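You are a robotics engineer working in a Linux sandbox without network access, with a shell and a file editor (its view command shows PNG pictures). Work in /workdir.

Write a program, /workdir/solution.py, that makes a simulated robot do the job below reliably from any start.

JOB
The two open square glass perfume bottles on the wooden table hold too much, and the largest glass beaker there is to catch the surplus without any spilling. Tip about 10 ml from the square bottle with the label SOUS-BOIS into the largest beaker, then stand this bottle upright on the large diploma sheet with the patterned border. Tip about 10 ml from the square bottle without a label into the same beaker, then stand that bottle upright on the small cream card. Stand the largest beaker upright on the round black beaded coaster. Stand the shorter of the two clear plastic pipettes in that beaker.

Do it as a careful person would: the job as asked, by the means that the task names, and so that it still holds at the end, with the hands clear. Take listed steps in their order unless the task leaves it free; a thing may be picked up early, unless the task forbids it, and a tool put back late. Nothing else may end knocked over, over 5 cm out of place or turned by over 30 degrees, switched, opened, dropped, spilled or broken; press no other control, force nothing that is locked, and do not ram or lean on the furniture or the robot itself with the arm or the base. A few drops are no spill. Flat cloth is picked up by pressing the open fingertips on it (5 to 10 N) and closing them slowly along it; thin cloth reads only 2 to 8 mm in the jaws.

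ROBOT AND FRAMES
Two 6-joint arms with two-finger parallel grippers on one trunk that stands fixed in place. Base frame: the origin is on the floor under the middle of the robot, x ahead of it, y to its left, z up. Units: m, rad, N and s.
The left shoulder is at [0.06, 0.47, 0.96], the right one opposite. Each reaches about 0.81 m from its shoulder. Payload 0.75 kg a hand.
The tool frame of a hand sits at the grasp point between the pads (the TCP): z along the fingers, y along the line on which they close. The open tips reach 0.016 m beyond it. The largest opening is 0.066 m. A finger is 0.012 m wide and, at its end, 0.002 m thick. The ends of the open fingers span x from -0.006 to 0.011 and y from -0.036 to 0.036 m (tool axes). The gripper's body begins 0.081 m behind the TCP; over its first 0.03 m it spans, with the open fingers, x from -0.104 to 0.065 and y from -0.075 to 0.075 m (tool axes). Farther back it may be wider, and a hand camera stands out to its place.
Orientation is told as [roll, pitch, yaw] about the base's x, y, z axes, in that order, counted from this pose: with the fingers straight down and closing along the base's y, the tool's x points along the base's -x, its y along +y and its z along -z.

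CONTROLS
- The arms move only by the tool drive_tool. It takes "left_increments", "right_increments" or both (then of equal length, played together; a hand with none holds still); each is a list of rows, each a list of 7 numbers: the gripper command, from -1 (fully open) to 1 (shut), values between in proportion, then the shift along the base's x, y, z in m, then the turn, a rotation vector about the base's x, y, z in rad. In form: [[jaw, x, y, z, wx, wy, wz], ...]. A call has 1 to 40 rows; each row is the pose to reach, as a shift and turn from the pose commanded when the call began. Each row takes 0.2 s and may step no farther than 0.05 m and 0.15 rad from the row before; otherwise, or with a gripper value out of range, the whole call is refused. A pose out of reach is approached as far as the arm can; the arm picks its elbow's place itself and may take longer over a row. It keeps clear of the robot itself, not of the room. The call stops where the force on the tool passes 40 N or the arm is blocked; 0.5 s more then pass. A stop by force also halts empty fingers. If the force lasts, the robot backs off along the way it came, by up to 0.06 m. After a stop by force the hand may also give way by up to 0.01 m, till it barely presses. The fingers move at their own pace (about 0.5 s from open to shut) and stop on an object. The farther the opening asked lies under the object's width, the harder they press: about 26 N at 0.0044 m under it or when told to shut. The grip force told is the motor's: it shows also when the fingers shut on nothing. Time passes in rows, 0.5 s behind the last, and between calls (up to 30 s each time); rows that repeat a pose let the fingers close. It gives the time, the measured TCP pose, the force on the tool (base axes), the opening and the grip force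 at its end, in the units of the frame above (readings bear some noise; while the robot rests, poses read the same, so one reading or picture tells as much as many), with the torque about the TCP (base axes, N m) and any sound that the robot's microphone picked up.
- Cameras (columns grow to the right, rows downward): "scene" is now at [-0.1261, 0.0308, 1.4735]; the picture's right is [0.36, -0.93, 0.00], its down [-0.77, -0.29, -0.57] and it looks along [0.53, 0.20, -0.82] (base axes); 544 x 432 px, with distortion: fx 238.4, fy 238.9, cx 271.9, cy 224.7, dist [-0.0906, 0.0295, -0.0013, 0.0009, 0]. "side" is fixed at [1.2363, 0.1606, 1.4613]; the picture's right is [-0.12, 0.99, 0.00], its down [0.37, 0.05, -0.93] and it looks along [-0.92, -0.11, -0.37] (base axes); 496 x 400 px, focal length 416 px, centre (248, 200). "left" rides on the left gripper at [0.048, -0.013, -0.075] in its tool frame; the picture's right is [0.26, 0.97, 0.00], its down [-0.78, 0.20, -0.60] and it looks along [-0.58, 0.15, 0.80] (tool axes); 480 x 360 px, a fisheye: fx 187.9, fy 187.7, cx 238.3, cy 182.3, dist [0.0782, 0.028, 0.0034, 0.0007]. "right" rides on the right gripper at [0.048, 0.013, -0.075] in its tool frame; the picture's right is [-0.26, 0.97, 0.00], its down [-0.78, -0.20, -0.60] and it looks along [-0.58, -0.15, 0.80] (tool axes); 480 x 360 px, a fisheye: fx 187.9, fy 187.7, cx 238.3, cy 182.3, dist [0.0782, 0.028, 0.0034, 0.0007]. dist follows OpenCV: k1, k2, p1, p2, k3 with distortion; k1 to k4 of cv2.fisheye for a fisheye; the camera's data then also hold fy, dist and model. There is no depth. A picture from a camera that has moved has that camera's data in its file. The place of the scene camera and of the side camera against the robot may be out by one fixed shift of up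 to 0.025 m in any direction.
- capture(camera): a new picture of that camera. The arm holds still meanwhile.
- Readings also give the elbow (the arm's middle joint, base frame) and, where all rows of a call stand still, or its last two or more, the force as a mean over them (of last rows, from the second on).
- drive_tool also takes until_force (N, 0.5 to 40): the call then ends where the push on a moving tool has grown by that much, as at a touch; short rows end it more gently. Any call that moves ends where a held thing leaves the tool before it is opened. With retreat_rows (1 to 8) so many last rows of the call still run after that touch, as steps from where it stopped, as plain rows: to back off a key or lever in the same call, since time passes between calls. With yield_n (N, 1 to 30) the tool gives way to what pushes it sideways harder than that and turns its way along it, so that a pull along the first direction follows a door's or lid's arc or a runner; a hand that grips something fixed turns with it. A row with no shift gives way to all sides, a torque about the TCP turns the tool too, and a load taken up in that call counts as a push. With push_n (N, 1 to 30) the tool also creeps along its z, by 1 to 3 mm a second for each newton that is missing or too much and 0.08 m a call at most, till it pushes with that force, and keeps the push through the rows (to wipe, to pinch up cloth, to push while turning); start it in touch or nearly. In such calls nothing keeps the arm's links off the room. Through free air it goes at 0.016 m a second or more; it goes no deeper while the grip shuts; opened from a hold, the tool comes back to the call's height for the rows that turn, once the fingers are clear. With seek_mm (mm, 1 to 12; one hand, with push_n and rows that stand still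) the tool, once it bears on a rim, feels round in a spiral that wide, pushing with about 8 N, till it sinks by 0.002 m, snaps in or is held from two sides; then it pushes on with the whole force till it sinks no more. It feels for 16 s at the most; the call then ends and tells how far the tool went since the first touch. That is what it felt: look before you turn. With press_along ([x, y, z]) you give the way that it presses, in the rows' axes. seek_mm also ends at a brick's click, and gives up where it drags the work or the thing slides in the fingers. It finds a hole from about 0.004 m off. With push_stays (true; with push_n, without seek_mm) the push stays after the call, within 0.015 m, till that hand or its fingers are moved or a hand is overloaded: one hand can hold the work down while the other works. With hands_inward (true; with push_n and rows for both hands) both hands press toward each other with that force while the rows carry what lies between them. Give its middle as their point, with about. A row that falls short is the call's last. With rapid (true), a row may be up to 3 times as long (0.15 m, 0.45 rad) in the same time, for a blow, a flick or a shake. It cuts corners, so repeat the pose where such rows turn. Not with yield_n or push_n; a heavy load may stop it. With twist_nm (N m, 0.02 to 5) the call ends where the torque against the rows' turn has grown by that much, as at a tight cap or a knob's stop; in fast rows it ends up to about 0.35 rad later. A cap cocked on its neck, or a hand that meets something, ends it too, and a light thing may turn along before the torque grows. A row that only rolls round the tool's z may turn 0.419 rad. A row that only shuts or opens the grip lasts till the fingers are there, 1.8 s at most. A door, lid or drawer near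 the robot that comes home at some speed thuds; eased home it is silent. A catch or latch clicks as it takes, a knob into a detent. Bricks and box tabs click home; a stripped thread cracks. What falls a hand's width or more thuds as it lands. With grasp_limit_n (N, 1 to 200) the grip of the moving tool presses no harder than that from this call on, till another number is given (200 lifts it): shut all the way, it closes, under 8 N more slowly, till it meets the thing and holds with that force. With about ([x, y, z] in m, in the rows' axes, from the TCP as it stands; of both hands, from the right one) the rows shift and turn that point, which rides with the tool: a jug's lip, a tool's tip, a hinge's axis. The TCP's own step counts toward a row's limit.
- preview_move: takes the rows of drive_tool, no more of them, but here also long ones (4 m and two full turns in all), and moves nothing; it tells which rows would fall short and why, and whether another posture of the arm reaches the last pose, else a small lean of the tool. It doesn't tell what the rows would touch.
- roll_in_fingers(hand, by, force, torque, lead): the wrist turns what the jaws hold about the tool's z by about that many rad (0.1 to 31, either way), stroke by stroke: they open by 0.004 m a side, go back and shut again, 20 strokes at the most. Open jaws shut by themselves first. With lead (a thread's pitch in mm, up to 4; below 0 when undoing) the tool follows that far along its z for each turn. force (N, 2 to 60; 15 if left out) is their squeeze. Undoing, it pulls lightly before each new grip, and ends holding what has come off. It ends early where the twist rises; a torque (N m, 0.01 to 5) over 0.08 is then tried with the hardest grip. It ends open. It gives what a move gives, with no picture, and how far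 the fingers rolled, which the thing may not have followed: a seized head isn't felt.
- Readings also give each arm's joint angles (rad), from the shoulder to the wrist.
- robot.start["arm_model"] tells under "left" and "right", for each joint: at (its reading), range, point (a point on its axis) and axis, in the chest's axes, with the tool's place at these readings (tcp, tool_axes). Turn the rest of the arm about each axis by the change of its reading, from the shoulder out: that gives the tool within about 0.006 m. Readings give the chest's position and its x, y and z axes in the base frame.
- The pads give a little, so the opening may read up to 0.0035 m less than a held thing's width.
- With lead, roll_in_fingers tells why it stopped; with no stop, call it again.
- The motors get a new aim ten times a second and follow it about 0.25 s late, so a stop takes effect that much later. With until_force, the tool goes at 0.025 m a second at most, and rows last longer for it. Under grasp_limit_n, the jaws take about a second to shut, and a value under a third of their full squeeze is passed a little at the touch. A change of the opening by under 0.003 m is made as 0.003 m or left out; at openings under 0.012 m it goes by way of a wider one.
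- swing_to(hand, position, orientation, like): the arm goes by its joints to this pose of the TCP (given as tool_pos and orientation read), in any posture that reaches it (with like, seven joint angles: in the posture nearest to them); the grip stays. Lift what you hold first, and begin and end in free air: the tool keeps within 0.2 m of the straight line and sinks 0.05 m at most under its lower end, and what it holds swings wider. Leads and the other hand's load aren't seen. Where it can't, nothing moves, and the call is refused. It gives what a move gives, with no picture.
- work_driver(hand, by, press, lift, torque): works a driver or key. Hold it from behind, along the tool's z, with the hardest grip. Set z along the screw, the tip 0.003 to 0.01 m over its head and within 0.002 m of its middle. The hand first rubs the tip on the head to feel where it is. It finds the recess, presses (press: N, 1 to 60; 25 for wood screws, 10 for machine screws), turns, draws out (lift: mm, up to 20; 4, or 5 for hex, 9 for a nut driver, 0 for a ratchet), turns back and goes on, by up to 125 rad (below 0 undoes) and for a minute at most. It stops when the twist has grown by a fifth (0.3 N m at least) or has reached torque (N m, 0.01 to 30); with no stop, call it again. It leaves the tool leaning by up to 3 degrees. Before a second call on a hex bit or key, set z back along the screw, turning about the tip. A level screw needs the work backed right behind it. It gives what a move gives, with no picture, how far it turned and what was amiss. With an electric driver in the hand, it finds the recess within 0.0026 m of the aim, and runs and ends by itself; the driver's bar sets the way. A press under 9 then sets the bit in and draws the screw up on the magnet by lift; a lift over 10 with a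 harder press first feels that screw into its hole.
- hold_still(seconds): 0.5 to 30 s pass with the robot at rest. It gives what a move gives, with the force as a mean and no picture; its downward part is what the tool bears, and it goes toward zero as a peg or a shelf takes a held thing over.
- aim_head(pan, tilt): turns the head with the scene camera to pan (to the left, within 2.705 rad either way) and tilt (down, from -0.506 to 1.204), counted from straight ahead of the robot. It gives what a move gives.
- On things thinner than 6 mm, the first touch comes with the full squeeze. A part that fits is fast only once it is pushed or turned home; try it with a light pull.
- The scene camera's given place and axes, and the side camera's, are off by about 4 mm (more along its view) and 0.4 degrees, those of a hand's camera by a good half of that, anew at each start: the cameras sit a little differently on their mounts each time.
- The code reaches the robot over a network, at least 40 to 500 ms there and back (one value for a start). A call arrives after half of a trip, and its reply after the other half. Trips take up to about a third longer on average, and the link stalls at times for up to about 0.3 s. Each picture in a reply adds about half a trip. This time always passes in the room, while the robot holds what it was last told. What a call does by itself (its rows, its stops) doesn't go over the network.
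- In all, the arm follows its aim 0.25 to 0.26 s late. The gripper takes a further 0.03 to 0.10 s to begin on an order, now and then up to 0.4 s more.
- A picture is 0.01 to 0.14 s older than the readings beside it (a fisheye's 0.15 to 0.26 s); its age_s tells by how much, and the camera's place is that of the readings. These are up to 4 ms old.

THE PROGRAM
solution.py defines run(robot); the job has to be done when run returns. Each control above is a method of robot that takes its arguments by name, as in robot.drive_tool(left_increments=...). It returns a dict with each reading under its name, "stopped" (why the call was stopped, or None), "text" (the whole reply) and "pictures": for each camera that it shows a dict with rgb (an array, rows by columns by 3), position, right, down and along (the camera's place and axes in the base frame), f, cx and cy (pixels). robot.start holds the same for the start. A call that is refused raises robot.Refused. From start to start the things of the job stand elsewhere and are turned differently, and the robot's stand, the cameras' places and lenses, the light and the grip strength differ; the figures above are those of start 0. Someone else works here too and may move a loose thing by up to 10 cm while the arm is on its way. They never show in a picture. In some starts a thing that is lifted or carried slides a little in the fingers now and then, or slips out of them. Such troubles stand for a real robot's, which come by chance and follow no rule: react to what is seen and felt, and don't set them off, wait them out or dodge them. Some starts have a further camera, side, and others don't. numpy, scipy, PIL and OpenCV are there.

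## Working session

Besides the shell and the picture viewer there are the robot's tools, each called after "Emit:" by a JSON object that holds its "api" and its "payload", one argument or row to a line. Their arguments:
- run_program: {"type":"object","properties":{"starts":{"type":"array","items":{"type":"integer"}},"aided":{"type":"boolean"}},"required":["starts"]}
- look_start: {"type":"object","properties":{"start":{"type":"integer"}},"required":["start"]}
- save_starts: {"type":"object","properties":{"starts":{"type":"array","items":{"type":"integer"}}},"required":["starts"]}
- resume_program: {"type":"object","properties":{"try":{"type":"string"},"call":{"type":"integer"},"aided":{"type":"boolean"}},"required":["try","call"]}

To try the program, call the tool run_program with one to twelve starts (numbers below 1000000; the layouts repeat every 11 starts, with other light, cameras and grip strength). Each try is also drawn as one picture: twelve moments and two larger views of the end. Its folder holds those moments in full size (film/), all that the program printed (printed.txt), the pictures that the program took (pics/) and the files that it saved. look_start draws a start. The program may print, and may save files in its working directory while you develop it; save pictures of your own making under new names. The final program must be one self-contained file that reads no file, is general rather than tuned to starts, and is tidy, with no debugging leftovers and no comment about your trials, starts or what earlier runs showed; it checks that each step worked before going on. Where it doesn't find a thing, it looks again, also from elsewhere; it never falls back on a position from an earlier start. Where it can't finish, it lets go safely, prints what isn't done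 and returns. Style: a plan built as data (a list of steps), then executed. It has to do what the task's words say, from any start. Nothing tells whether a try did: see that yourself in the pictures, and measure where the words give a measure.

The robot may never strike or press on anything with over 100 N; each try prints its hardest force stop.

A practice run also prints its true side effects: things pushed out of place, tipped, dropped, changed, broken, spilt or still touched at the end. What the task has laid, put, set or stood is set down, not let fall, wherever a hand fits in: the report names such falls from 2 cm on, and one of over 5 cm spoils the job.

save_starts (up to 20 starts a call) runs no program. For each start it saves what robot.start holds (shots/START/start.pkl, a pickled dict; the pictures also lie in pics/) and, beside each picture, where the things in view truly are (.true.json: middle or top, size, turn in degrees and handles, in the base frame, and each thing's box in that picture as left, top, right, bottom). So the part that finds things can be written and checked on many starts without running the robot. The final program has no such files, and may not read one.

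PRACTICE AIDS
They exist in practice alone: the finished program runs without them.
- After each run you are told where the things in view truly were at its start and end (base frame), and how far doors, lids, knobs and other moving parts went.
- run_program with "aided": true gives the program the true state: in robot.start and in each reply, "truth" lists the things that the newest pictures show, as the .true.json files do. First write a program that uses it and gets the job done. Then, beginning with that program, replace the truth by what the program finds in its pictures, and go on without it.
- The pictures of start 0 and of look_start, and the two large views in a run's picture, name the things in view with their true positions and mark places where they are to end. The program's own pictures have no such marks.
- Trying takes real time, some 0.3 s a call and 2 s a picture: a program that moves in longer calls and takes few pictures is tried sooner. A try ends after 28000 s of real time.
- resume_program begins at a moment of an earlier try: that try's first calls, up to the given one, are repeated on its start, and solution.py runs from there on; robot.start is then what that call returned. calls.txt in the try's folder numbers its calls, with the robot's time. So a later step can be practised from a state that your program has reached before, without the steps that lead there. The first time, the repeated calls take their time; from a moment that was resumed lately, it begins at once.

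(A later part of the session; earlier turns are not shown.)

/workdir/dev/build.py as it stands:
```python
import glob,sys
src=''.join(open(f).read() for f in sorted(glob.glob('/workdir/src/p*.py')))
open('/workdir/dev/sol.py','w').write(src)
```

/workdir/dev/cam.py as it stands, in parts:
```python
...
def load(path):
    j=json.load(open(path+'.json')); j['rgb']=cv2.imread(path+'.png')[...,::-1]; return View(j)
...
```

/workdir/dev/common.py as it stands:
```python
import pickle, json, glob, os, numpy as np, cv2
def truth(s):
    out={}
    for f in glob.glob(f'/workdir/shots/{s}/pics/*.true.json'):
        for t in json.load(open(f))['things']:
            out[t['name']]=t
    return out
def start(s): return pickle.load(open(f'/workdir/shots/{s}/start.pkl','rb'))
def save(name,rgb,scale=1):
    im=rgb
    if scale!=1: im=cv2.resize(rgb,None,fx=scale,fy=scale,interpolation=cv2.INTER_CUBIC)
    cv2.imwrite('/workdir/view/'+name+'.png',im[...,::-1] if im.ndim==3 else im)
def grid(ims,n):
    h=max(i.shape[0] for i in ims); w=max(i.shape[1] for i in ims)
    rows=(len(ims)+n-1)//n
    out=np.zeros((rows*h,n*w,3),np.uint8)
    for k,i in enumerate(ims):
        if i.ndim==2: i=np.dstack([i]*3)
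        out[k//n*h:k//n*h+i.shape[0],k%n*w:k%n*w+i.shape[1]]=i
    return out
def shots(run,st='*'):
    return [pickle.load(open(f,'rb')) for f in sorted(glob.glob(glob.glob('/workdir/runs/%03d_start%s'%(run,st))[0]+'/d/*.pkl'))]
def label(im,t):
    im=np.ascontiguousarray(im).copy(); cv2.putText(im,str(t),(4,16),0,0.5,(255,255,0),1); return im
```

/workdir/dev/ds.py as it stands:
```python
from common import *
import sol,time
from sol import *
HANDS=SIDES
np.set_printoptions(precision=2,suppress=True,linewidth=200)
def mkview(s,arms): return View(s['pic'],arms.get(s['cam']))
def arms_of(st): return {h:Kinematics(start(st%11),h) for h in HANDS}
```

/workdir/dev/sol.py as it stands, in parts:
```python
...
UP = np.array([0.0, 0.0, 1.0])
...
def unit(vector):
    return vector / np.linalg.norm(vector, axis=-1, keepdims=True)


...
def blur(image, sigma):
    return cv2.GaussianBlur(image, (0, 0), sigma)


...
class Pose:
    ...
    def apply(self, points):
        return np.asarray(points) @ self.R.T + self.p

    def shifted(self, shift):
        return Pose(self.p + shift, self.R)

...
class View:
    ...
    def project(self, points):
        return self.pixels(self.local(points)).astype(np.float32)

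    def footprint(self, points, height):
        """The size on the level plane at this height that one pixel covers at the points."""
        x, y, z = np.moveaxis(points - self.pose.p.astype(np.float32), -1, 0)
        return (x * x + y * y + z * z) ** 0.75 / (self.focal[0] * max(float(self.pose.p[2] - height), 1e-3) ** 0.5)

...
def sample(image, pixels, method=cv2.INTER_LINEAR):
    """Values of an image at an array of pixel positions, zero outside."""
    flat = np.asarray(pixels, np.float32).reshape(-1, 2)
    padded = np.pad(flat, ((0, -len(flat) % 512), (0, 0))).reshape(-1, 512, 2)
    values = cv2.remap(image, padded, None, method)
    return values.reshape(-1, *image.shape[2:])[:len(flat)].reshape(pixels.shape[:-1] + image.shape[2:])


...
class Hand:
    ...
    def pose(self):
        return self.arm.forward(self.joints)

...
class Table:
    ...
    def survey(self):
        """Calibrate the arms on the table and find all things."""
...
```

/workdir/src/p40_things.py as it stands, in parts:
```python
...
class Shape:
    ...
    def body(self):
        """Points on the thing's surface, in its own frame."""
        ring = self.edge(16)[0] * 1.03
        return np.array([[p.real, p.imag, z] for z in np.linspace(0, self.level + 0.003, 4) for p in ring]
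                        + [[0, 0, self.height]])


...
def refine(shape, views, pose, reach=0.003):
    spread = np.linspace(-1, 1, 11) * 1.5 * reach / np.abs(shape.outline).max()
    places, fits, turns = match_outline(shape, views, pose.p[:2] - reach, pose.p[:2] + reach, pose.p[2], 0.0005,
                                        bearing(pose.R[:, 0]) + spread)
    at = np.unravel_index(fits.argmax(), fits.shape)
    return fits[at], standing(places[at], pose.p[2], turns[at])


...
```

View /workdir/view/a.png

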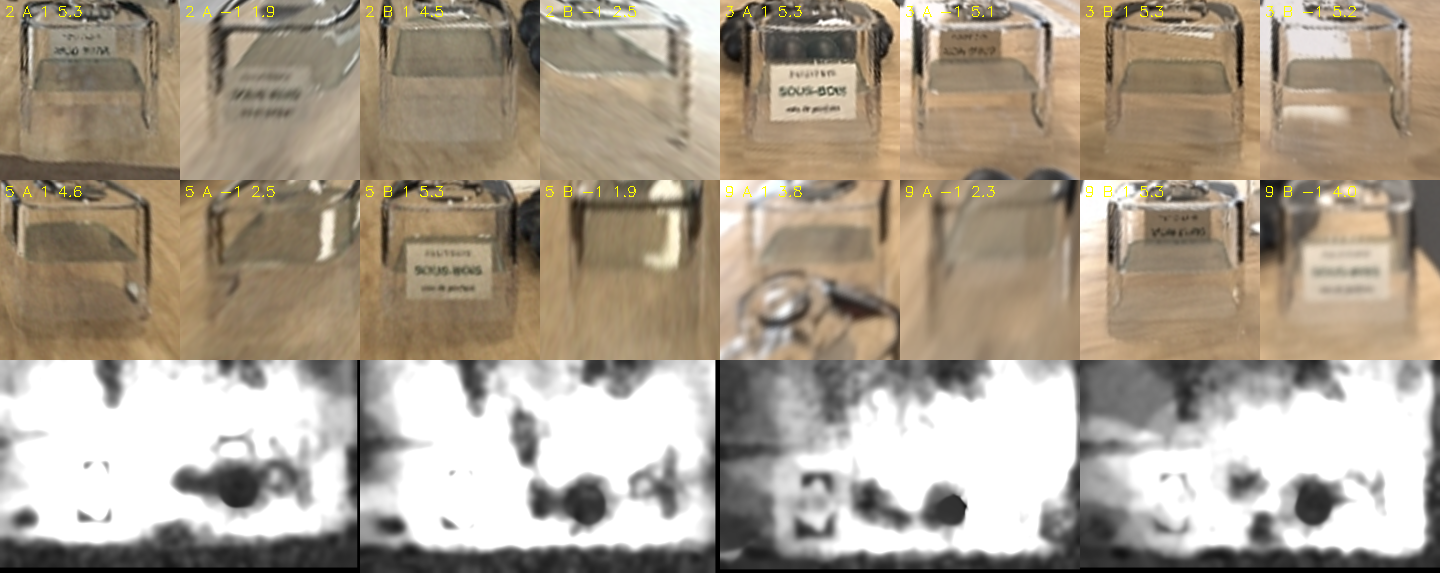

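View /workdir/view/b.png

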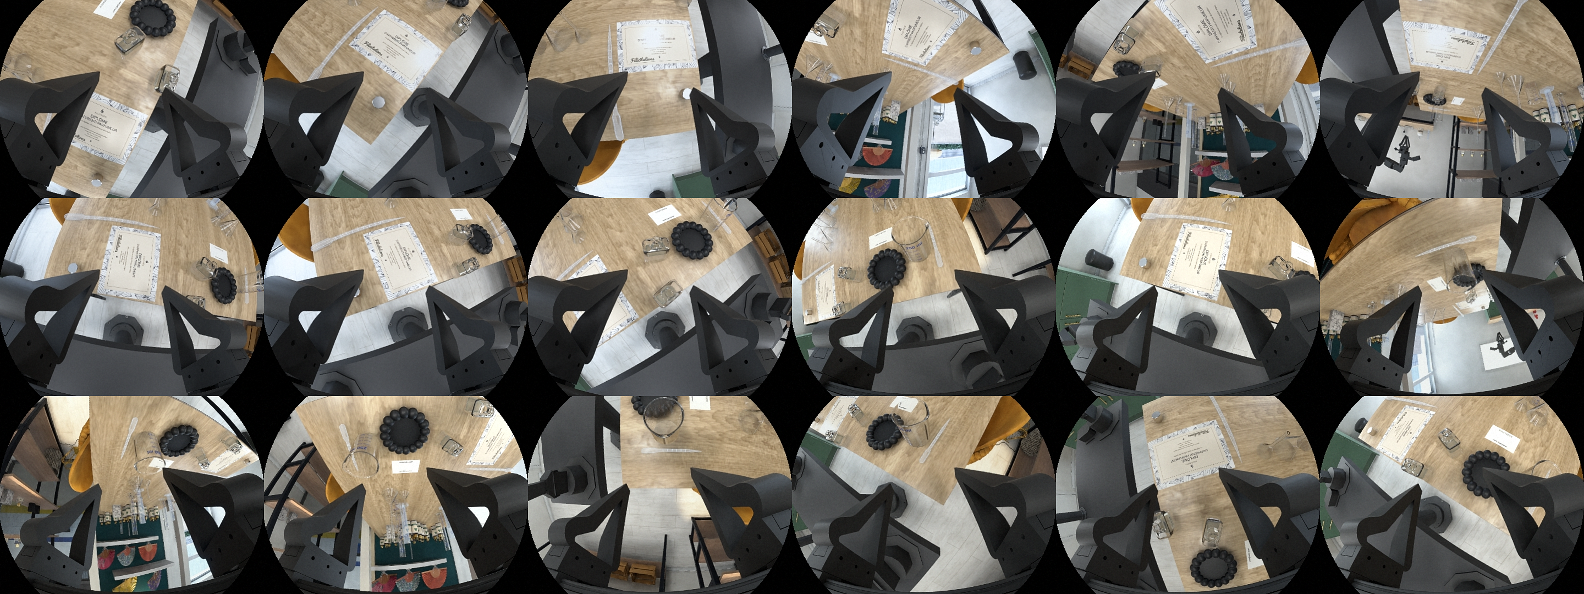

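```bash
cd /workdir; cat >> src/p40_things.py <<'E'


def label_likeness(view, bottle, side):
    """How like three lines of print on a label the view shows this broad face of a bottle."""
    step = 0.0005
    up, along = np.mgrid[-0.0135:0.0136:step, -0.021:0.0211:step]
    face = bottle.apply(np.stack([along, np.full_like(up, side * 0.0172), 0.029 + up], -1))
    ink = sum(shade * (np.abs(up - middle) < height / 2) * (np.abs(along) < length / 2) for middle, height, length, shade
              in ((0.0078, 0.002, 0.019, 0.5), (0.0006, 0.0035, 0.027, 1), (-0.0066, 0.002, 0.022, 1)))
    shown = blur(sample(view.light, view.project(face), cv2.INTER_CUBIC), 1.2)
    return cv2.matchTemplate(shown, -blur(np.float32(ink), 1.7)[7:-7, 10:-10], cv2.TM_CCOEFF_NORMED).max()
E
cd dev; python build.py; export OMP_NUM_THREADS=1; cat > t_lab3.py <<'E'
from ds import *
for st in (2,3,5,9):
    things,z,arms,V,L,g=pickle.load(open(f'../runs/007_start{st}/survey.pkl','rb'))
    for n,sg,q,v in L:
        P=things[n].pose; c=P.apply([0,sg*0.017,0.029]); out=[]
        for w in V:
            e=w.pose.p-c; qq=sg*P.R[:,1]@e/(e@e)
            if qq>1.2 and sample(w.free,w.project(c[None]),0)[0]: out.append('%.1f:%.2f'%(qq,label_likeness(w,P,sg)))
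        print(st,n,sg,'%.1f %.2f'%(q,label_likeness(v,P,sg)),out)
    for n,sh in (('A',BOTTLE),('B',BOTTLE),('beaker',BEAKER),('long',SHORT_PIPETTE)):
        P=things[n].pose; out=[]
        for w in V+[l[3] for l in L]:
            pts=P.apply(sh.body()); c=P.p+sh.level*UP; fp=w.footprint(np.float32(c),c[2])
            if sample(w.free,w.project(pts),0).mean()>0.95 and (fp<0.0017 or w is V[0]):
                f,Q=refine(sh,[w],P,0.005); f0,_=refine(sh,[w],P.shifted([0.06,0.0,0] if n!='long' else [0,-0.05,0]),0.005)
                out.append('%.1f/%d:%.2f(%.2f)%.1f'%(fp*1000,np.degrees(np.arcsin(unit(w.pose.p-c)[2])),f,f0,np.linalg.norm(Q.p-P.p)*1000))
        print('   ',n,' '.join(out))
E
python t_lab3.py
```

```text
2 A 1 5.3 0.17 []
2 A -1 1.9 0.90 ['1.5:0.70']
2 B 1 4.5 0.18 ['2.0:0.08', '1.8:0.01', '1.5:-0.00', '1.6:-0.16']
2 B -1 2.5 0.14 []
    A 3.2/47:0.36(0.05)4.7 1.6/41:0.44(0.06)4.3 1.1/79:0.48(-0.03)0.7 1.5/54:0.53(-0.03)1.6 1.6/18:0.14(-0.15)3.0 1.3/39:0.56(0.07)1.8
    B 3.8/41:0.27(0.04)2.7 1.2/59:0.46(0.00)1.8 1.4/58:0.36(0.02)1.8 1.2/68:0.42(0.01)0.0 1.5/54:0.48(-0.04)1.5 1.4/37:0.51(-0.00)2.9 1.2/29:0.34(-0.02)4.6
    beaker 4.3/34:0.34(0.03)4.3 1.4/47:0.44(0.02)0.5 1.4/48:0.36(0.00)1.0 1.2/62:0.59(-0.01)3.0 1.5/42:0.43(0.03)0.7
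    long 4.6/38:0.63(0.09)2.9 1.6/52:0.82(0.07)1.0 1.5/80:0.81(0.05)1.0 1.7/59:0.88(0.09)1.5
3 A 1 5.3 0.90 ['2.1:0.93', '2.1:0.86', '2.2:0.87', '1.8:0.87', '2.1:0.89']
3 A -1 5.1 0.09 ['2.0:0.41', '2.3:0.35', '1.9:0.30', '2.0:0.16', '2.2:0.36', '2.0:0.17']
3 B 1 5.3 0.28 ['2.1:-0.07', '1.8:0.21', '2.2:0.25', '1.8:0.35', '1.8:0.36']
3 B -1 5.2 0.23 ['1.5:-0.01', '2.0:0.28', '1.8:0.22', '1.4:0.13']
    A 3.2/48:0.43(0.03)0.7 1.2/50:0.51(0.04)1.1 1.1/66:0.58(0.07)3.5 1.2/51:0.62(0.15)1.8 1.5/18:0.11(-0.01)1.4 1.5/17:0.14(0.01)3.5
    B 3.7/42:0.35(0.12)3.2 1.7/17:0.22(0.04)4.5 1.6/18:0.17(-0.00)1.1 1.5/17:0.12(0.06)2.5
    beaker 3.5/41:0.36(-0.01)2.7 1.1/49:0.43(0.03)0.0 1.0/73:0.40(0.05)1.8 1.7/30:0.51(0.04)0.5 1.0/57:0.36(-0.03)1.4 1.4/44:0.48(0.02)1.4 0.9/76:0.55(0.00)0.0
    long 3.8/45:0.67(0.17)2.1 1.7/53:0.60(0.07)5.0 1.4/76:0.55(0.03)1.5 1.5/54:0.81(0.04)3.0 1.5/63:0.88(0.09)4.5 1.5/71:0.54(0.06)4.5
5 A 1 4.6 0.12 ['1.3:0.16']
5 A -1 2.5 0.07 []
5 B 1 5.3 0.90 []
5 B -1 1.9 0.14 []
    A 3.7/36:0.22(-0.04)4.6 1.5/59:0.33(0.03)0.7 1.2/72:0.52(-0.01)0.5 1.4/21:0.26(0.00)4.6 1.4/33:0.19(0.03)3.6 1.1/56:0.63(0.02)1.4
    B 3.3/40:0.46(0.07)3.6 1.2/73:0.50(-0.01)3.4 1.4/21:0.32(0.12)4.2 1.5/21:0.16(0.00)2.7 1.1/56:0.35(0.03)2.2
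    beaker 2.9/41:0.38(-0.00)0.5 1.0/62:0.58(-0.01)1.6 0.9/74:0.45(0.06)0.0
    long 3.3/42:0.83(0.28)2.5 1.6/59:0.77(0.11)1.5 1.6/61:0.89(0.13)1.1 1.6/61:0.86(0.12)1.1 1.6/61:0.88(0.15)1.6 1.7/52:0.67(0.12)2.5 1.6/61:0.83(0.10)0.5 1.6/61:0.73(0.09)4.5
9 A 1 3.8 0.01 ['1.7:0.06', '1.8:-0.08', '1.5:-0.04', '1.3:0.10']
9 A -1 2.3 -0.03 []
9 B 1 5.3 0.19 ['2.0:0.16', '1.8:0.13', '1.5:-0.05', '1.6:0.26', '1.9:0.08']
9 B -1 4.0 0.90 ['1.9:0.68', '2.1:0.74', '1.3:0.56', '1.2:0.25']
    A 3.5/39:0.37(-0.06)2.9 1.5/56:0.46(0.03)1.1 1.3/68:0.53(0.01)1.1 1.3/57:0.45(0.02)1.8 1.2/72:0.51(-0.00)0.7 1.7/44:0.36(-0.03)3.2 1.3/45:0.15(0.05)3.2 1.4/27:0.34(0.05)5.1
    B 3.0/45:0.31(0.01)2.8 1.0/80:0.38(0.05)0.5 1.1/75:0.49(0.09)0.5 1.3/56:0.40(0.10)2.5 1.6/18:0.17(-0.10)2.9
    beaker 3.1/40:0.38(-0.05)3.2 1.3/34:0.30(-0.02)0.5 0.9/73:0.36(0.04)2.7 1.4/41:0.42(0.01)1.0 1.4/36:0.35(0.04)0.0 1.5/39:0.49(0.03)0.0
    long 3.3/44:0.84(0.13)2.0 1.6/48:0.53(0.09)5.0 1.4/74:0.50(0.08)3.0 1.5/60:0.86(0.09)3.5 1.7/49:0.78(0.06)2.5 1.5/64:0.86(0.09)3.5 1.7/49:0.88(0.12)3.0 1.7/49:0.71(0.12)5.2 1.6/60:0.82(0.09)4.0 1.6/60:0.85(0.08)4.0
```

```bash
cd /workdir && wc -l src/*.py dev/*.py && cat src/p00_head.py src/p10_geom.py src/p20_arm.py src/p30_view.py
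```

```text
    19 src/p00_head.py
    75 src/p10_geom.py
    67 src/p20_arm.py
    77 src/p30_view.py
   159 src/p35_calib.py
   202 src/p40_things.py
   109 src/p45_hull.py
    88 src/p50_hand.py
   131 src/p60_bench.py
     3 dev/build.py
    27 dev/cam.py
    24 dev/common.py
     7 dev/ds.py
    30 dev/exp1.py
    23 dev/exp2.py
    66 dev/kin.py
    75 dev/reg.py
   927 dev/sol.py
    19 dev/t_cal.py
     7 dev/t_cal2.py
    14 dev/t_det.py
    14 dev/t_fric.py
    17 dev/t_geo.py
    14 dev/t_hull.py
    14 dev/t_lab.py
    12 dev/t_lab2.py
    17 dev/t_lab3.py
    17 dev/t_mod2.py
    36 dev/t_model.py
     7 dev/t_prof.py
    17 dev/t_reg.py
    15 dev/t_reg2.py
    20 dev/t_tune.py
     3 dev/t_tune2.py
     4 dev/t_z.py
  2356 total
"""Decant two perfume bottles into a beaker, then put bottles, beaker and pipette in their places.

The hands first survey the table. Matching the wood grain between their pictures and the head's
gives the table's height and each arm's joint offsets. Things are then found by fitting their
outlines to several pictures, and the amount poured is read from the level in the held bottle.
"""
import heapq
import itertools
import math
from dataclasses import dataclass, field, replace

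import cv2
import numpy as np
from scipy.optimize import least_squares, minimize
from scipy.signal import fftconvolve
from scipy.spatial.transform import Rotation

SIDES = ("left", "right")
UP = np.array([0.0, 0.0, 1.0])


# ---------------------------------------------------------------- geometry

def rot(vector):
    return cv2.Rodrigues(np.asarray(vector, float))[0]


def about_y(angle):
    c, s = math.cos(angle), math.sin(angle)
    return np.array([[c, 0, s], [0, 1, 0], [-s, 0, c]])


def about_z(angle):
    c, s = math.cos(angle), math.sin(angle)
    return np.array([[c, -s, 0], [s, c, 0], [0, 0, 1]])


def rotvec(matrix):
    return Rotation.from_matrix(matrix).as_rotvec()


def unit(vector):
    return vector / np.linalg.norm(vector, axis=-1, keepdims=True)


def wrap(angle, period=2 * np.pi):
    return (angle + period / 2) % period - period / 2


def heading(angle):
    return np.array([np.cos(angle), np.sin(angle), 0.0])


def bearing(vector):
    return np.arctan2(vector[1], vector[0])


def blur(image, sigma):
    return cv2.GaussianBlur(image, (0, 0), sigma)


@dataclass(frozen=True)
class Pose:
    """A rigid frame: its origin p and its axes as the columns of R."""
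    p: np.ndarray
    R: np.ndarray

    def __matmul__(self, other):
        return Pose(self.p + self.R @ other.p, self.R @ other.R)

    def inverse(self):
        return Pose(-self.R.T @ self.p, self.R.T)

    def apply(self, points):
        return np.asarray(points) @ self.R.T + self.p

    def shifted(self, shift):
        return Pose(self.p + shift, self.R)

    def nudged(self, step):
        """Shifted by step[:3] and turned about its origin by step[3:], in the outer axes."""
        return Pose(self.p + step[:3], rot(step[3:6]) @ self.R)

    def offset_from(self, other):
        return np.r_[self.p - other.p, rotvec(self.R @ other.R.T)]


def small_pose(step):
    return Pose(np.array(step[:3], float), rot(step[3:6]))


def hand_axes(azimuth, pitch):
    """Tool axes for fingers that point along azimuth, pitch below level, and close sideways."""
    return about_z(azimuth) @ about_y(pitch + np.pi / 2)


# ---------------------------------------------------------------- arms

class Kinematics:
    """A six-joint arm with a spherical wrist, with the offsets of its joints and of its camera."""

    def __init__(self, start, side):
        model = start["arm_model"][side]
        used = [i for i, axis in enumerate(model["axis"]) if np.any(axis)]
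        point, axis, at = (np.array(model[key], float)[used] for key in ("point", "axis", "at"))
        upper, fore, tool = point[2] - point[1], point[4] - point[2], np.array(model["tcp"]) - point[4]
        self.shoulder = point[1] + start["chest position"]
        self.upper, self.fore, self.tool = (float(np.linalg.norm(link)) for link in (upper, fore, tool))
        sign = np.sign([axis[0] @ UP, 1, 1, axis[3] @ fore, 1, axis[5] @ tool])
        self.crook = np.arctan2(upper @ heading(sign[0] * at[0]), upper[2]) - at[1]
        self.low, self.high = np.sort(np.array(model["range"])[used] * sign[:, None]).T
        self.mount = told_pose(start, side).inverse() @ picture_pose(start["pictures"][side])
        self.offsets, self.mount_error = np.zeros(6), np.zeros(6)

    def chain(self, q):
        """The elbow's place and the tool's pose at the joint angles q."""
        waist = about_z(q[0])
        elbow = self.shoulder + self.upper * waist @ about_y(q[1] + self.crook)[:, 2]
        forearm = waist @ about_y(q[1] + q[2])
        axes = forearm @ about_z(q[3]) @ about_y(q[4]) @ about_z(q[5])
        return elbow, Pose(elbow + self.fore * forearm[:, 2] + self.tool * axes[:, 2], axes)

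    def forward(self, q):
        return self.chain(q)[1]

    def inverse(self, pose):
        """The joint angles with the elbow up and the wrist bent forward, or None out of reach."""
        x, y, z = pose.p - self.tool * pose.R[:, 2] - self.shoulder
        cosine = (x * x + y * y + z * z - self.upper ** 2 - self.fore ** 2) / (2 * self.upper * self.fore)
        if abs(cosine) >= 1:
            return None
        bend, waist = math.acos(cosine), math.atan2(y, x)
        lean = (math.atan2(math.hypot(x, y), z)
                - math.atan2(self.fore * math.sin(bend), self.upper + self.fore * cosine))
        m = (about_z(waist) @ about_y(lean + bend)).T @ pose.R
        return np.array([waist, lean - self.crook, bend + self.crook, math.atan2(m[1, 2], m[0, 2]),
                         math.atan2(math.hypot(m[0, 2], m[1, 2]), m[2, 2]), math.atan2(m[2, 1], -m[2, 0])])

    def comfort(self, q):
        """How far, in rad, the joints are from their ends, a straight elbow and a straight wrist."""
        return min((q - self.low).min(), (self.high - q).min(), q[2] - self.crook - 0.3, q[4] - 0.15,
                   2.1 - abs(q[3]))

    def lens(self, error=None):
        """The camera's true pose on the tool."""
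        return small_pose(self.mount_error if error is None else error) @ self.mount

    def camera(self, readings, errors=None):
        """The camera's true pose at these joint readings."""
        errors = np.r_[self.offsets, self.mount_error] if errors is None else errors
        return self.forward(readings + errors[:6]) @ self.lens(errors[6:])


def picture_pose(picture):
    u, _, vt = np.linalg.svd(np.c_[picture["right"], picture["down"], picture["along"]])
    return Pose(np.array(picture["position"], float), u @ vt)


def told_pose(reply, side):
    axes = Rotation.from_euler("xyz", reply[side + "_orientation"]).as_matrix() @ hand_axes(0, np.pi / 2)
    return Pose(np.array(reply[side + "_tool_pos"], float), axes)


# ---------------------------------------------------------------- pictures

class View:
    """One picture, its lens and the best known pose of its camera."""

    def __init__(self, picture, arm=None):
        self.rgb, self.arm = np.ascontiguousarray(picture["rgb"]), arm
        self.told = self.pose = picture_pose(picture)
        if arm:
            self.readings = arm.inverse(self.told @ arm.mount.inverse())
            self.pose = arm.camera(self.readings)
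        self.focal = [float(picture["f"]), float(picture.get("fy", picture["f"]))]
        self.centre = [float(picture["cx"]), float(picture["cy"])]
        self.dist = [float(k) for k in picture.get("dist", [0] * 5)]
        self.fisheye = picture.get("model") == "fisheye"
        channels = np.log(self.rgb.astype(np.float32) + 8)
        self.light, self.pale = channels.mean(-1), channels[..., 2] - channels[..., 0]
        self.free = np.pad(np.ones(np.subtract(self.light.shape, 4), np.uint8), 2)
        if self.fisheye:
            rows, columns = np.indices(self.light.shape)
            self.free[np.hypot(columns - self.centre[0], rows - self.centre[1]) > 0.48 * columns.shape[1]] = 0

    def pixels(self, local):
        x, y, z = np.moveaxis(local, -1, 0)
        k = self.dist
        if self.fisheye:
            r = np.hypot(x, y) + 1e-9
            t = np.minimum(np.arctan2(r, z), 1.45)
            s = t * t
            gain = t * (1 + s * (k[0] + s * (k[1] + s * (k[2] + s * k[3])))) / r
            x, y = x * gain, y * gain
        else:
            x, y = x / np.maximum(z, 1e-3), y / np.maximum(z, 1e-3)
            s = np.minimum(x * x + y * y, 4)
            gain = 1 + s * (k[0] + s * (k[1] + s * k[4]))
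            x, y = (x * gain + 2 * k[2] * x * y + k[3] * (s + 2 * x * x),
                    y * gain + 2 * k[3] * x * y + k[2] * (s + 2 * y * y))
        return np.stack([x * self.focal[0] + self.centre[0], y * self.focal[1] + self.centre[1]], -1)

    def local(self, points):
        points = np.asarray(points)
        return (points - self.pose.p.astype(points.dtype)) @ self.pose.R.astype(points.dtype)

    def project(self, points):
        return self.pixels(self.local(points)).astype(np.float32)

    def footprint(self, points, height):
        """The size on the level plane at this height that one pixel covers at the points."""
        x, y, z = np.moveaxis(points - self.pose.p.astype(np.float32), -1, 0)
        return (x * x + y * y + z * z) ** 0.75 / (self.focal[0] * max(float(self.pose.p[2] - height), 1e-3) ** 0.5)

    def hide(self, corners):
        """Mark what the convex body with these corners covers as unseen."""
        pairs = np.array(list(itertools.combinations(corners, 2)))
        edges = np.linspace(pairs[:, 0], pairs[:, 1], 9).reshape(-1, 3)
        cv2.fillConvexPoly(self.free, cv2.convexHull(np.int32(self.project(edges))), 0)


def sample(image, pixels, method=cv2.INTER_LINEAR):
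    """Values of an image at an array of pixel positions, zero outside."""
    flat = np.asarray(pixels, np.float32).reshape(-1, 2)
    padded = np.pad(flat, ((0, -len(flat) % 512), (0, 0))).reshape(-1, 512, 2)
    values = cv2.remap(image, padded, None, method)
    return values.reshape(-1, *image.shape[2:])[:len(flat)].reshape(pixels.shape[:-1] + image.shape[2:])


def level_grid(low, high, z, step):
    x, y = np.meshgrid(np.arange(low[0], high[0], step), np.arange(low[1], high[1], step), indexing="ij")
    return np.stack([x, y, np.full_like(x, z)], -1).astype(np.float32)


def hit_level(pose, rays, z):
    """Where rays, given in a camera's axes, meet the level plane at height z."""
    rays = rays @ pose.R.T
    return pose.p[:2] + rays[..., :2] * (z - pose.p[2]) / np.minimum(rays[..., 2:], -1e-3)
```

```bash
cd /workdir && cat src/p35_calib.py src/p40_things.py
```

```text
# ---------------------------------------------------------------- locating cameras by the table's grain

class GrainMap:
    """The pattern of the table's top as seen from above, against which cameras are located."""
    STEP, HALF = 0.002, 12

    def __init__(self, low, high, z, views):
        self.low, self.high, self.z, self.grid = low, high, z, level_grid(low, high, z, self.STEP / 2)
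        total = squares = weights = np.zeros(self.grid.shape[:2], np.float32)
        for view in views:
            grain, seen, footprint = self.grain(view, 0.8)
            weight = seen / np.maximum(footprint * 500, 0.5) ** 2
            total, squares, weights = total + weight * grain, squares + (weight * grain) ** 2, weights + weight
        self.pattern = blur(total / (weights + 1e-6), 0.9)[::2, ::2]
        self.known = weights[::2, ::2] > 0
        self.agreement = (blur(total ** 2, 8) / (blur(squares, 8) + 1e-6))[::2, ::2]

    def grain(self, view, fine):
        red, blue = np.float32(view.rgb[..., 0]), view.rgb[..., 2]
        usable = np.uint8((red > 70) & (red > 0.9 * blue) & (blue < 245))
        usable = cv2.morphologyEx(usable, cv2.MORPH_CLOSE, np.ones((3, 3), np.uint8))
        usable = cv2.erode(usable, np.ones((5, 5), np.uint8)) & view.free
        pixels, footprint = view.project(self.grid), view.footprint(self.grid, self.z)
        seen = np.float32(sample(usable, pixels, cv2.INTER_NEAREST) * (footprint < 0.008))
        light, cover = sample(view.light, pixels, cv2.INTER_CUBIC), blur(seen, 5) + 1e-4
        detail = blur((light - blur(light * seen, 5) / cover) * seen, fine)
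        contrast = np.sqrt(blur(detail ** 2, 5) / cover + 0.008 ** 2)
        return np.tanh(0.7 * detail / contrast) * seen, seen, footprint

    def correlate(self, view, reach, stride):
        """For patches of the view: their places, and how well the map matches them at each shift."""
        grain, seen, _ = self.grain(view, 1.2)
        half, size = self.HALF, 2 * self.HALF + 1
        cover = cv2.blur(seen[::2, ::2] * self.known, (size, size))
        i, j = stride * np.array(np.nonzero(cover[half:-half:stride, half:-half:stride] > 0.7))
        places = self.grid[2 * (i + half), 2 * (j + half)].astype(float)
        if not len(places):
            return places, []

        def windows(image, width):
            return np.lib.stride_tricks.sliding_window_view(image, (width, width))[i, j]

        pattern, patches = np.pad(self.pattern, reach), windows(grain[::2, ::2], size)
        energy = cv2.boxFilter(pattern ** 2, -1, (size, size), normalize=False)[half:, half:] + 10
        match = fftconvolve(windows(pattern, size + 2 * reach), patches[:, ::-1, ::-1], "valid", axes=(1, 2))
        norm = windows(energy, 2 * reach + 1) * (np.sum(patches ** 2, (1, 2), keepdims=True) + 1)
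        return places, match / np.sqrt(norm)

    def search_turn(self, view, reach=40):
        """Turn the view's camera, by up to 10 degrees about each axis, to where most patches agree."""
        steps = np.radians(np.arange(-10, 10.1, 2 / 3))
        turns = Rotation.from_rotvec(list(itertools.product(steps, steps, steps[::2]))).as_matrix()
        rows, votes, eye = np.float32(turns.transpose(1, 2, 0)), np.zeros(len(turns)), np.float32(view.pose.p)
        for place, score in zip(*self.correlate(view, reach, 18)):
            score = cv2.dilate(np.maximum(score, 0) ** 2, np.ones((3, 3), np.uint8))
            ray = np.float32(place) - eye
            turned = ray @ rows
            shift = (turned[:2] * (ray[2] / np.minimum(turned[2], -1e-3)) - ray[:2, None]) / self.STEP
            i, j = np.clip(shift + (reach + 1.5), 0, 2 * reach + 2).astype(int)
            votes += np.pad(score - score.mean(), 1)[i, j]
        if votes.any():
            view.pose = Pose(view.pose.p, turns[votes.argmax()] @ view.pose.R)

    def matches(self, view, reach):
        """Places on the map, the view's rays that show them, and a weight matrix for each."""
        found = []
        for place, score in zip(*self.correlate(view, reach, 10)):
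            i, j = divmod(int(score.argmax()), len(score))
            if score[i, j] < 0.35 or min(i, j) < 1 or max(i, j) >= 2 * reach:
                continue
            n = score[i - 1:i + 2, j - 1:j + 2].astype(float)
            mixed = (n[0, 2] + n[2, 0] - n[0, 0] - n[2, 2]) / 4
            bend = np.array([[2 * n[1, 1] - n[0, 1] - n[2, 1], mixed], [mixed, 2 * n[1, 1] - n[1, 0] - n[1, 2]]])
            if bend[0, 0] > 0 and np.linalg.det(bend) > 0.005 * np.trace(bend):
                peak = np.clip(np.linalg.solve(bend, [n[2, 1] - n[0, 1], n[1, 2] - n[1, 0]]) / 2, -1, 1)
                weight = np.linalg.cholesky(bend * n[1, 1] / (1.1 - n[1, 1])).T / 0.0005
                found.append((place[:2], place - np.r_[peak + [i - reach, j - reach], 0] * self.STEP, weight))
        if len(found) < 15:
            return None
        places, seen, weights = (np.array(column) for column in zip(*found))
        return places, view.local(seen), weights

    def locate(self, view, reach, shift, turn):
        """Refine the view's pose, believed good to shift and turn; gives the matches that agree."""
        matched = self.matches(view, reach)
        if matched is None:
            return None
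        places, rays, weights = matched

        def misfit(step):
            return np.einsum("nij,nj->ni", weights, hit_level(view.pose.nudged(step), rays, self.z) - places)

        step = robust_fit(misfit, np.repeat([shift, turn], 3), (2 * reach, reach, 3, 2, 1, 1))
        agree = np.linalg.norm(misfit(step), axis=1) < 1.5
        if agree.sum() < max(15, 0.3 * len(rays)):
            return None
        view.pose = view.pose.nudged(step)
        return places[agree], rays[agree], weights[agree]


def robust_fit(misfit, spread, scales, x=None):
    """Gauss-Newton with a prior of this spread about zero; rows beyond each round's scale fade out."""
    x = np.zeros(len(spread)) if x is None else x
    for scale in scales:
        rows = misfit(x)
        slope = np.stack([misfit(x + step) - rows for step in np.diag(spread * 1e-3)], -1) * 1e3
        weight = 1 / (1 + np.sum(rows ** 2, 1) / scale ** 2)
        slope, rows = (slope * weight[:, None, None]).reshape(-1, len(x)), (rows * weight[:, None]).ravel()
        x = x - spread * np.linalg.solve(slope.T @ slope + np.eye(len(x)), slope.T @ rows + x / spread)
    return x


def calibrate(arms, head, views, low, high, z):
    """Fit the table's height, the head camera's pose and the arms' errors so that all views agree.

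    Gives the map of the table, and the least share of an arm's views that then match it.
    """
    spread = np.r_[0.03, [0.015] * 3, [0.007] * 3,
                   np.tile([0.025, 0.003, 0.003, 0.05, 0.05, 0.05] + [0.0023] * 3 + [0.004] * 3, len(arms))]

    def errors(x, arm):
        return x[7:].reshape(-1, 12)[arms.index(arm)]

    def camera(x, view):
        return view.arm.camera(view.readings, errors(x, view.arm)) if view.arm else view.told.nudged(x[1:7])

    grain, x = GrainMap(low, high, z, [head]), np.zeros(len(spread))
    for view in [head, *views]:
        view.pose = view.told
    for view in views:
        grain.search_turn(view)
        grain.locate(view, 6, 0.015, 0.03)
    for scales in (100, 30, 10, 3, 1, 0.7), (2, 1, 0.7):
        matched = {view: grain.locate(view, 4, 0.004, 0.008) for view in [head, *views]}
        matched = {view: matches for view, matches in matched.items() if matches}
        if any(sum(view.arm is arm for view in matched) < 3 for arm in arms):
            return grain, 0
        places = np.concatenate([places for places, _, _ in matched.values()])
        weights = np.concatenate([weights * min(1, 5 / len(weights) ** 0.5) for _, _, weights in matched.values()])
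        cell = np.unique(places, axis=0, return_inverse=True)[1].ravel()
        trust = np.sum(weights ** 2, (1, 2))

        def misfit(x):
            hits = np.concatenate([hit_level(camera(x, view), matches[1], z + x[0])
                                   for view, matches in matched.items()])
            middle = np.transpose([np.bincount(cell, trust * axis) / np.bincount(cell, trust) for axis in hits.T])
            return np.einsum("nij,nj->ni", weights, hits - middle[cell])

        x = robust_fit(misfit, spread, scales, x)
        for view in [head, *views]:
            view.pose = camera(x, view)
        grain = GrainMap(low, high, z + x[0], matched)
    for arm in arms:
        arm.offsets, arm.mount_error = np.split(errors(x, arm), 2)
    located = [view for view in views if grain.locate(view, 3, 0.001, 0.002)]
    share = min(np.mean([view in located for view in views if view.arm is arm]) for arm in arms)
    return GrainMap(low, high, grain.z, [head, *located]), share


# ---------------------------------------------------------------- finding things

def rounded_box(length, width, radius):
    turn = np.linspace(0, 2 * np.pi, 72, endpoint=False) + np.pi / 72
    return (np.sign(np.cos(turn)) * (length / 2 - radius) + 1j * np.sign(np.sin(turn)) * (width / 2 - radius)
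            + radius * np.exp(1j * turn))


def spouted_rim(radius, spout):
    turn = np.linspace(-np.pi, np.pi, 72, endpoint=False)
    return (radius + spout * np.exp(-(turn / 0.3) ** 2)) * np.exp(1j * turn)


def dropper(length, bulb_length, bulb, stem):
    """The outline of a pipette whose tip points along x."""
    along = np.array([0, 0.005, bulb_length - 0.006, bulb_length + 0.004, 0.72 * length, length]) - length / 2
    side = along - 0.5j * np.array([0.4 * bulb, bulb, bulb, stem, stem, 0.003])
    return np.r_[side, side[::-1].conj()]


@dataclass(frozen=True, eq=False)
class Shape:
    """A kind of thing: its outline from above, the height at which that shows, and its looks.

    Outlines are polygons of complex numbers. A dark or pale thing stands out from the wood,
    glass only shows lines. The outline repeats itself after a turn by period. A fit under least
    isn't believed.
    """
    outline: np.ndarray
    level: float
    height: float
    looks: str
    period: float
    least: float

    def edge(self, count=72):
        """Evenly spaced points of the outline and their outward normals."""
        closed = np.r_[self.outline, self.outline[:1]]
        length = np.r_[0, np.cumsum(np.abs(np.diff(closed)))]
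        points = np.interp(np.linspace(0, length[-1], 2 * count + 1), length, closed)
        tangent = np.diff(points[::2])
        return points[1::2], -1j * tangent / np.abs(tangent)

    def block(self):
        """Half the length, half the width and the corners' radius of a prism that holds the thing."""
        half = np.abs(self.outline.real).max() + 0.001, np.abs(self.outline.imag).max() + 0.001
        reach = np.abs(self.outline).max() + 0.001
        return *half, min(min(half), (np.hypot(*half) - reach) / (np.sqrt(2) - 1))

    def body(self):
        """Points on the thing's surface, in its own frame."""
        ring = self.edge(16)[0] * 1.03
        return np.array([[p.real, p.imag, z] for z in np.linspace(0, self.level + 0.003, 4) for p in ring]
                        + [[0, 0, self.height]])


BOTTLE = Shape(rounded_box(0.056, 0.033, 0.005), 0.054, 0.071, "glass", np.pi, 0.24)
BEAKER = Shape(spouted_rim(0.0357, 0.004), 0.095, 0.095, "glass", 2 * np.pi, 0.22)
COASTER = Shape(rounded_box(0.125, 0.125, 0.0625), 0.011, 0.021, "dark", 0.01, 0.45)
DIPLOMA = Shape(rounded_box(0.205, 0.147, 0.001), 0.001, 0.001, "pale", np.pi, 0.5)
CARD = Shape(rounded_box(0.09, 0.055, 0.001), 0.001, 0.001, "pale", np.pi, 0.5)
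SHORT_PIPETTE = Shape(dropper(0.156, 0.043, 0.014, 0.009), 0.005, 0.013, "pale", 2 * np.pi, 0.42)
LONG_PIPETTE = Shape(dropper(0.299, 0.055, 0.02, 0.011), 0.007, 0.02, "pale", 2 * np.pi, 0.42)


def edge_field(views, grid, step, looks):
    """The mean edge direction, as a complex number, that the views show on a level grid."""
    total, weights = 0, 0
    for view in views:
        pixels, footprint = view.project(grid), view.footprint(grid, float(grid[0, 0, 2]))
        image = blur(view.pale if looks == "pale" else view.light, max(0.6, 0.4 * step / footprint.min()))
        slope = np.gradient(sample(image, pixels, cv2.INTER_CUBIC))
        grain = np.maximum(footprint, step)
        edge = (slope[0] + 1j * slope[1]) * grain / step
        edge = edge / np.hypot(np.abs(edge), 0.035)
        weight = sample(view.free, pixels, cv2.INTER_NEAREST) / np.maximum(grain * 1000, 1) ** 2
        total = total + weight * {"dark": edge, "pale": -edge, "glass": edge ** 2}[looks]
        weights = weights + weight
    mean = np.complex64(total / (weights + 0.01))
    return blur(np.dstack([mean.real, mean.imag]), max(0.7, 0.0008 / step))


def match_outline(shape, views, low, high, z, step, turns):
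    """Over a grid of places from low to high: how well the shape fits at best, and at which turn.

    The weakest sixth of the outline counts extra, so that a stray line or corner fits badly.
    """
    points, normals = shape.edge()
    margin = int(np.abs(points).max() / step) + 2
    grid = level_grid(low - margin * step, high + margin * step, z + shape.level, step)
    real, imaginary = cv2.split(edge_field(views, grid, step, shape.looks))
    places = grid[margin:-margin, margin:-margin]
    rows, columns = places.shape[:2]
    best, best_turn = np.full((rows, columns), -1.0), np.zeros((rows, columns))
    for turn in turns:
        spin, parts = np.exp(1j * turn), np.zeros((6, rows, columns), np.float32)
        wanted = (normals * spin) ** (2 if shape.looks == "glass" else 1) * 6 / len(points)
        for n, (point, normal) in enumerate(zip(points * spin / step + margin * (1 + 1j), wanted.tolist())):
            i, j = round(point.real), round(point.imag)
            parts[6 * n // len(points)] += (normal.real * real[i:i + rows, j:j + columns]
                                            + normal.imag * imaginary[i:i + rows, j:j + columns])
        fit = 0.6 * parts.mean(0) + 0.4 * parts.min(0)
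        best_turn[fit > best] = turn
        best = np.maximum(best, fit)
    return places[..., :2].astype(float), best, best_turn


def detect(shape, views, low, high, z, count=1):
    """The places of the shape between low and high, best first, as pairs of fit and pose."""
    size = np.abs(shape.outline).max()
    places, fits, turns = match_outline(shape, views, low, high, z, 0.002, np.arange(0, shape.period, 0.004 / size))
    found = []
    for _ in range(count):
        at = np.unravel_index(fits.argmax(), fits.shape)
        fits[np.linalg.norm(places - places[at], axis=-1) < size] = -1
        found.append(refine(shape, views, standing(places[at], z, turns[at])))
    return sorted(found, key=lambda entry: -entry[0])


def refine(shape, views, pose, reach=0.003):
    spread = np.linspace(-1, 1, 11) * 1.5 * reach / np.abs(shape.outline).max()
    places, fits, turns = match_outline(shape, views, pose.p[:2] - reach, pose.p[:2] + reach, pose.p[2], 0.0005,
                                        bearing(pose.R[:, 0]) + spread)
    at = np.unravel_index(fits.argmax(), fits.shape)
    return fits[at], standing(places[at], pose.p[2], turns[at])


def standing(place, z, turn):
    return Pose(np.array([place[0], place[1], z]), about_z(turn))


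def guess_coaster(head):
    """The coaster's pose, at the height that suits its size in the head's picture, or None."""
    low, high, guesses = np.array([0.1, -0.9]), np.array([0.9, 0.9]), []
    for z in np.arange(0.5, head.pose.p[2] - 0.3, 0.0125):
        places, fits, _ = match_outline(COASTER, [head], low, high, z, 0.005, [0])
        guesses.append(refine(COASTER, [head], standing(places.reshape(-1, 2)[fits.argmax()], z, 0)))
    fit, pose = max(guesses, key=lambda guess: guess[0])
    return pose if fit > COASTER.least else None


@dataclass(frozen=True, eq=False)
class Grip:
    """How a kind of thing is taken.

    holds pairs each tool pose in the thing's frame with how well it is liked. The fingers come in
    from back with this opening, and must then read a gap within width. The thing is carried at
    most at this tilt.
    """
    holds: list
    opening: float
    width: tuple
    back: float
    tilt: float


def bottle_holds():
    return [(Pose(0.033 * UP, hand_axes(end, pitch)), -0.6 * abs(pitch - 0.9))
            for end in (0, np.pi) for pitch in np.radians(np.arange(35, 76, 5))]


def wall_holds():
    """Pinches on the beaker's wall, away from the spout."""
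    return [(Pose(0.0345 * heading(side) + 0.081 * UP, hand_axes(side + way, pitch)), 0.6 * (pitch - np.pi / 2))
            for side in np.radians(np.arange(60, 301, 20)) for way in (-np.pi / 2, np.pi / 2)
            for pitch in np.radians((90, 80, 70, 60))]


def bulb_holds():
    return [(Pose(np.array([-0.057, 0, 0.001 + 0.016 * np.sin(pitch) + 0.006 * abs(np.cos(pitch))]),
                  hand_axes(end, pitch)), -0.3 * abs(pitch - 1.2))
            for end in (0, np.pi) for pitch in np.radians(np.arange(45, 136, 10))]


GRIPS = {BOTTLE: Grip(bottle_holds(), 0.06, (0.029, 0.038), 0.07, 0.85),
         BEAKER: Grip(wall_holds(), 0.036, (0.0008, 0.012), 0.055, 0.45),
         SHORT_PIPETTE: Grip(bulb_holds(), 0.04, (0.003, 0.016), 0.045, np.pi)}


@dataclass(eq=False)
class Thing:
    """A thing of the job. Its pose lies in the middle of its foot, where it stands or last stood."""
    name: str
    shape: Shape
    pose: Pose = None

    @property
    def grip(self):
        return GRIPS[self.shape]


def label_likeness(view, bottle, side):
    """How like three lines of print on a label the view shows this broad face of a bottle."""
    step = 0.0005
    up, along = np.mgrid[-0.0135:0.0136:step, -0.021:0.0211:step]
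    face = bottle.apply(np.stack([along, np.full_like(up, side * 0.0172), 0.029 + up], -1))
    ink = sum(shade * (np.abs(up - middle) < height / 2) * (np.abs(along) < length / 2) for middle, height, length, shade
              in ((0.0078, 0.002, 0.019, 0.5), (0.0006, 0.0035, 0.027, 1), (-0.0066, 0.002, 0.022, 1)))
    shown = blur(sample(view.light, view.project(face), cv2.INTER_CUBIC), 1.2)
    return cv2.matchTemplate(shown, -blur(np.float32(ink), 1.7)[7:-7, 10:-10], cv2.TM_CCOEFF_NORMED).max()
```

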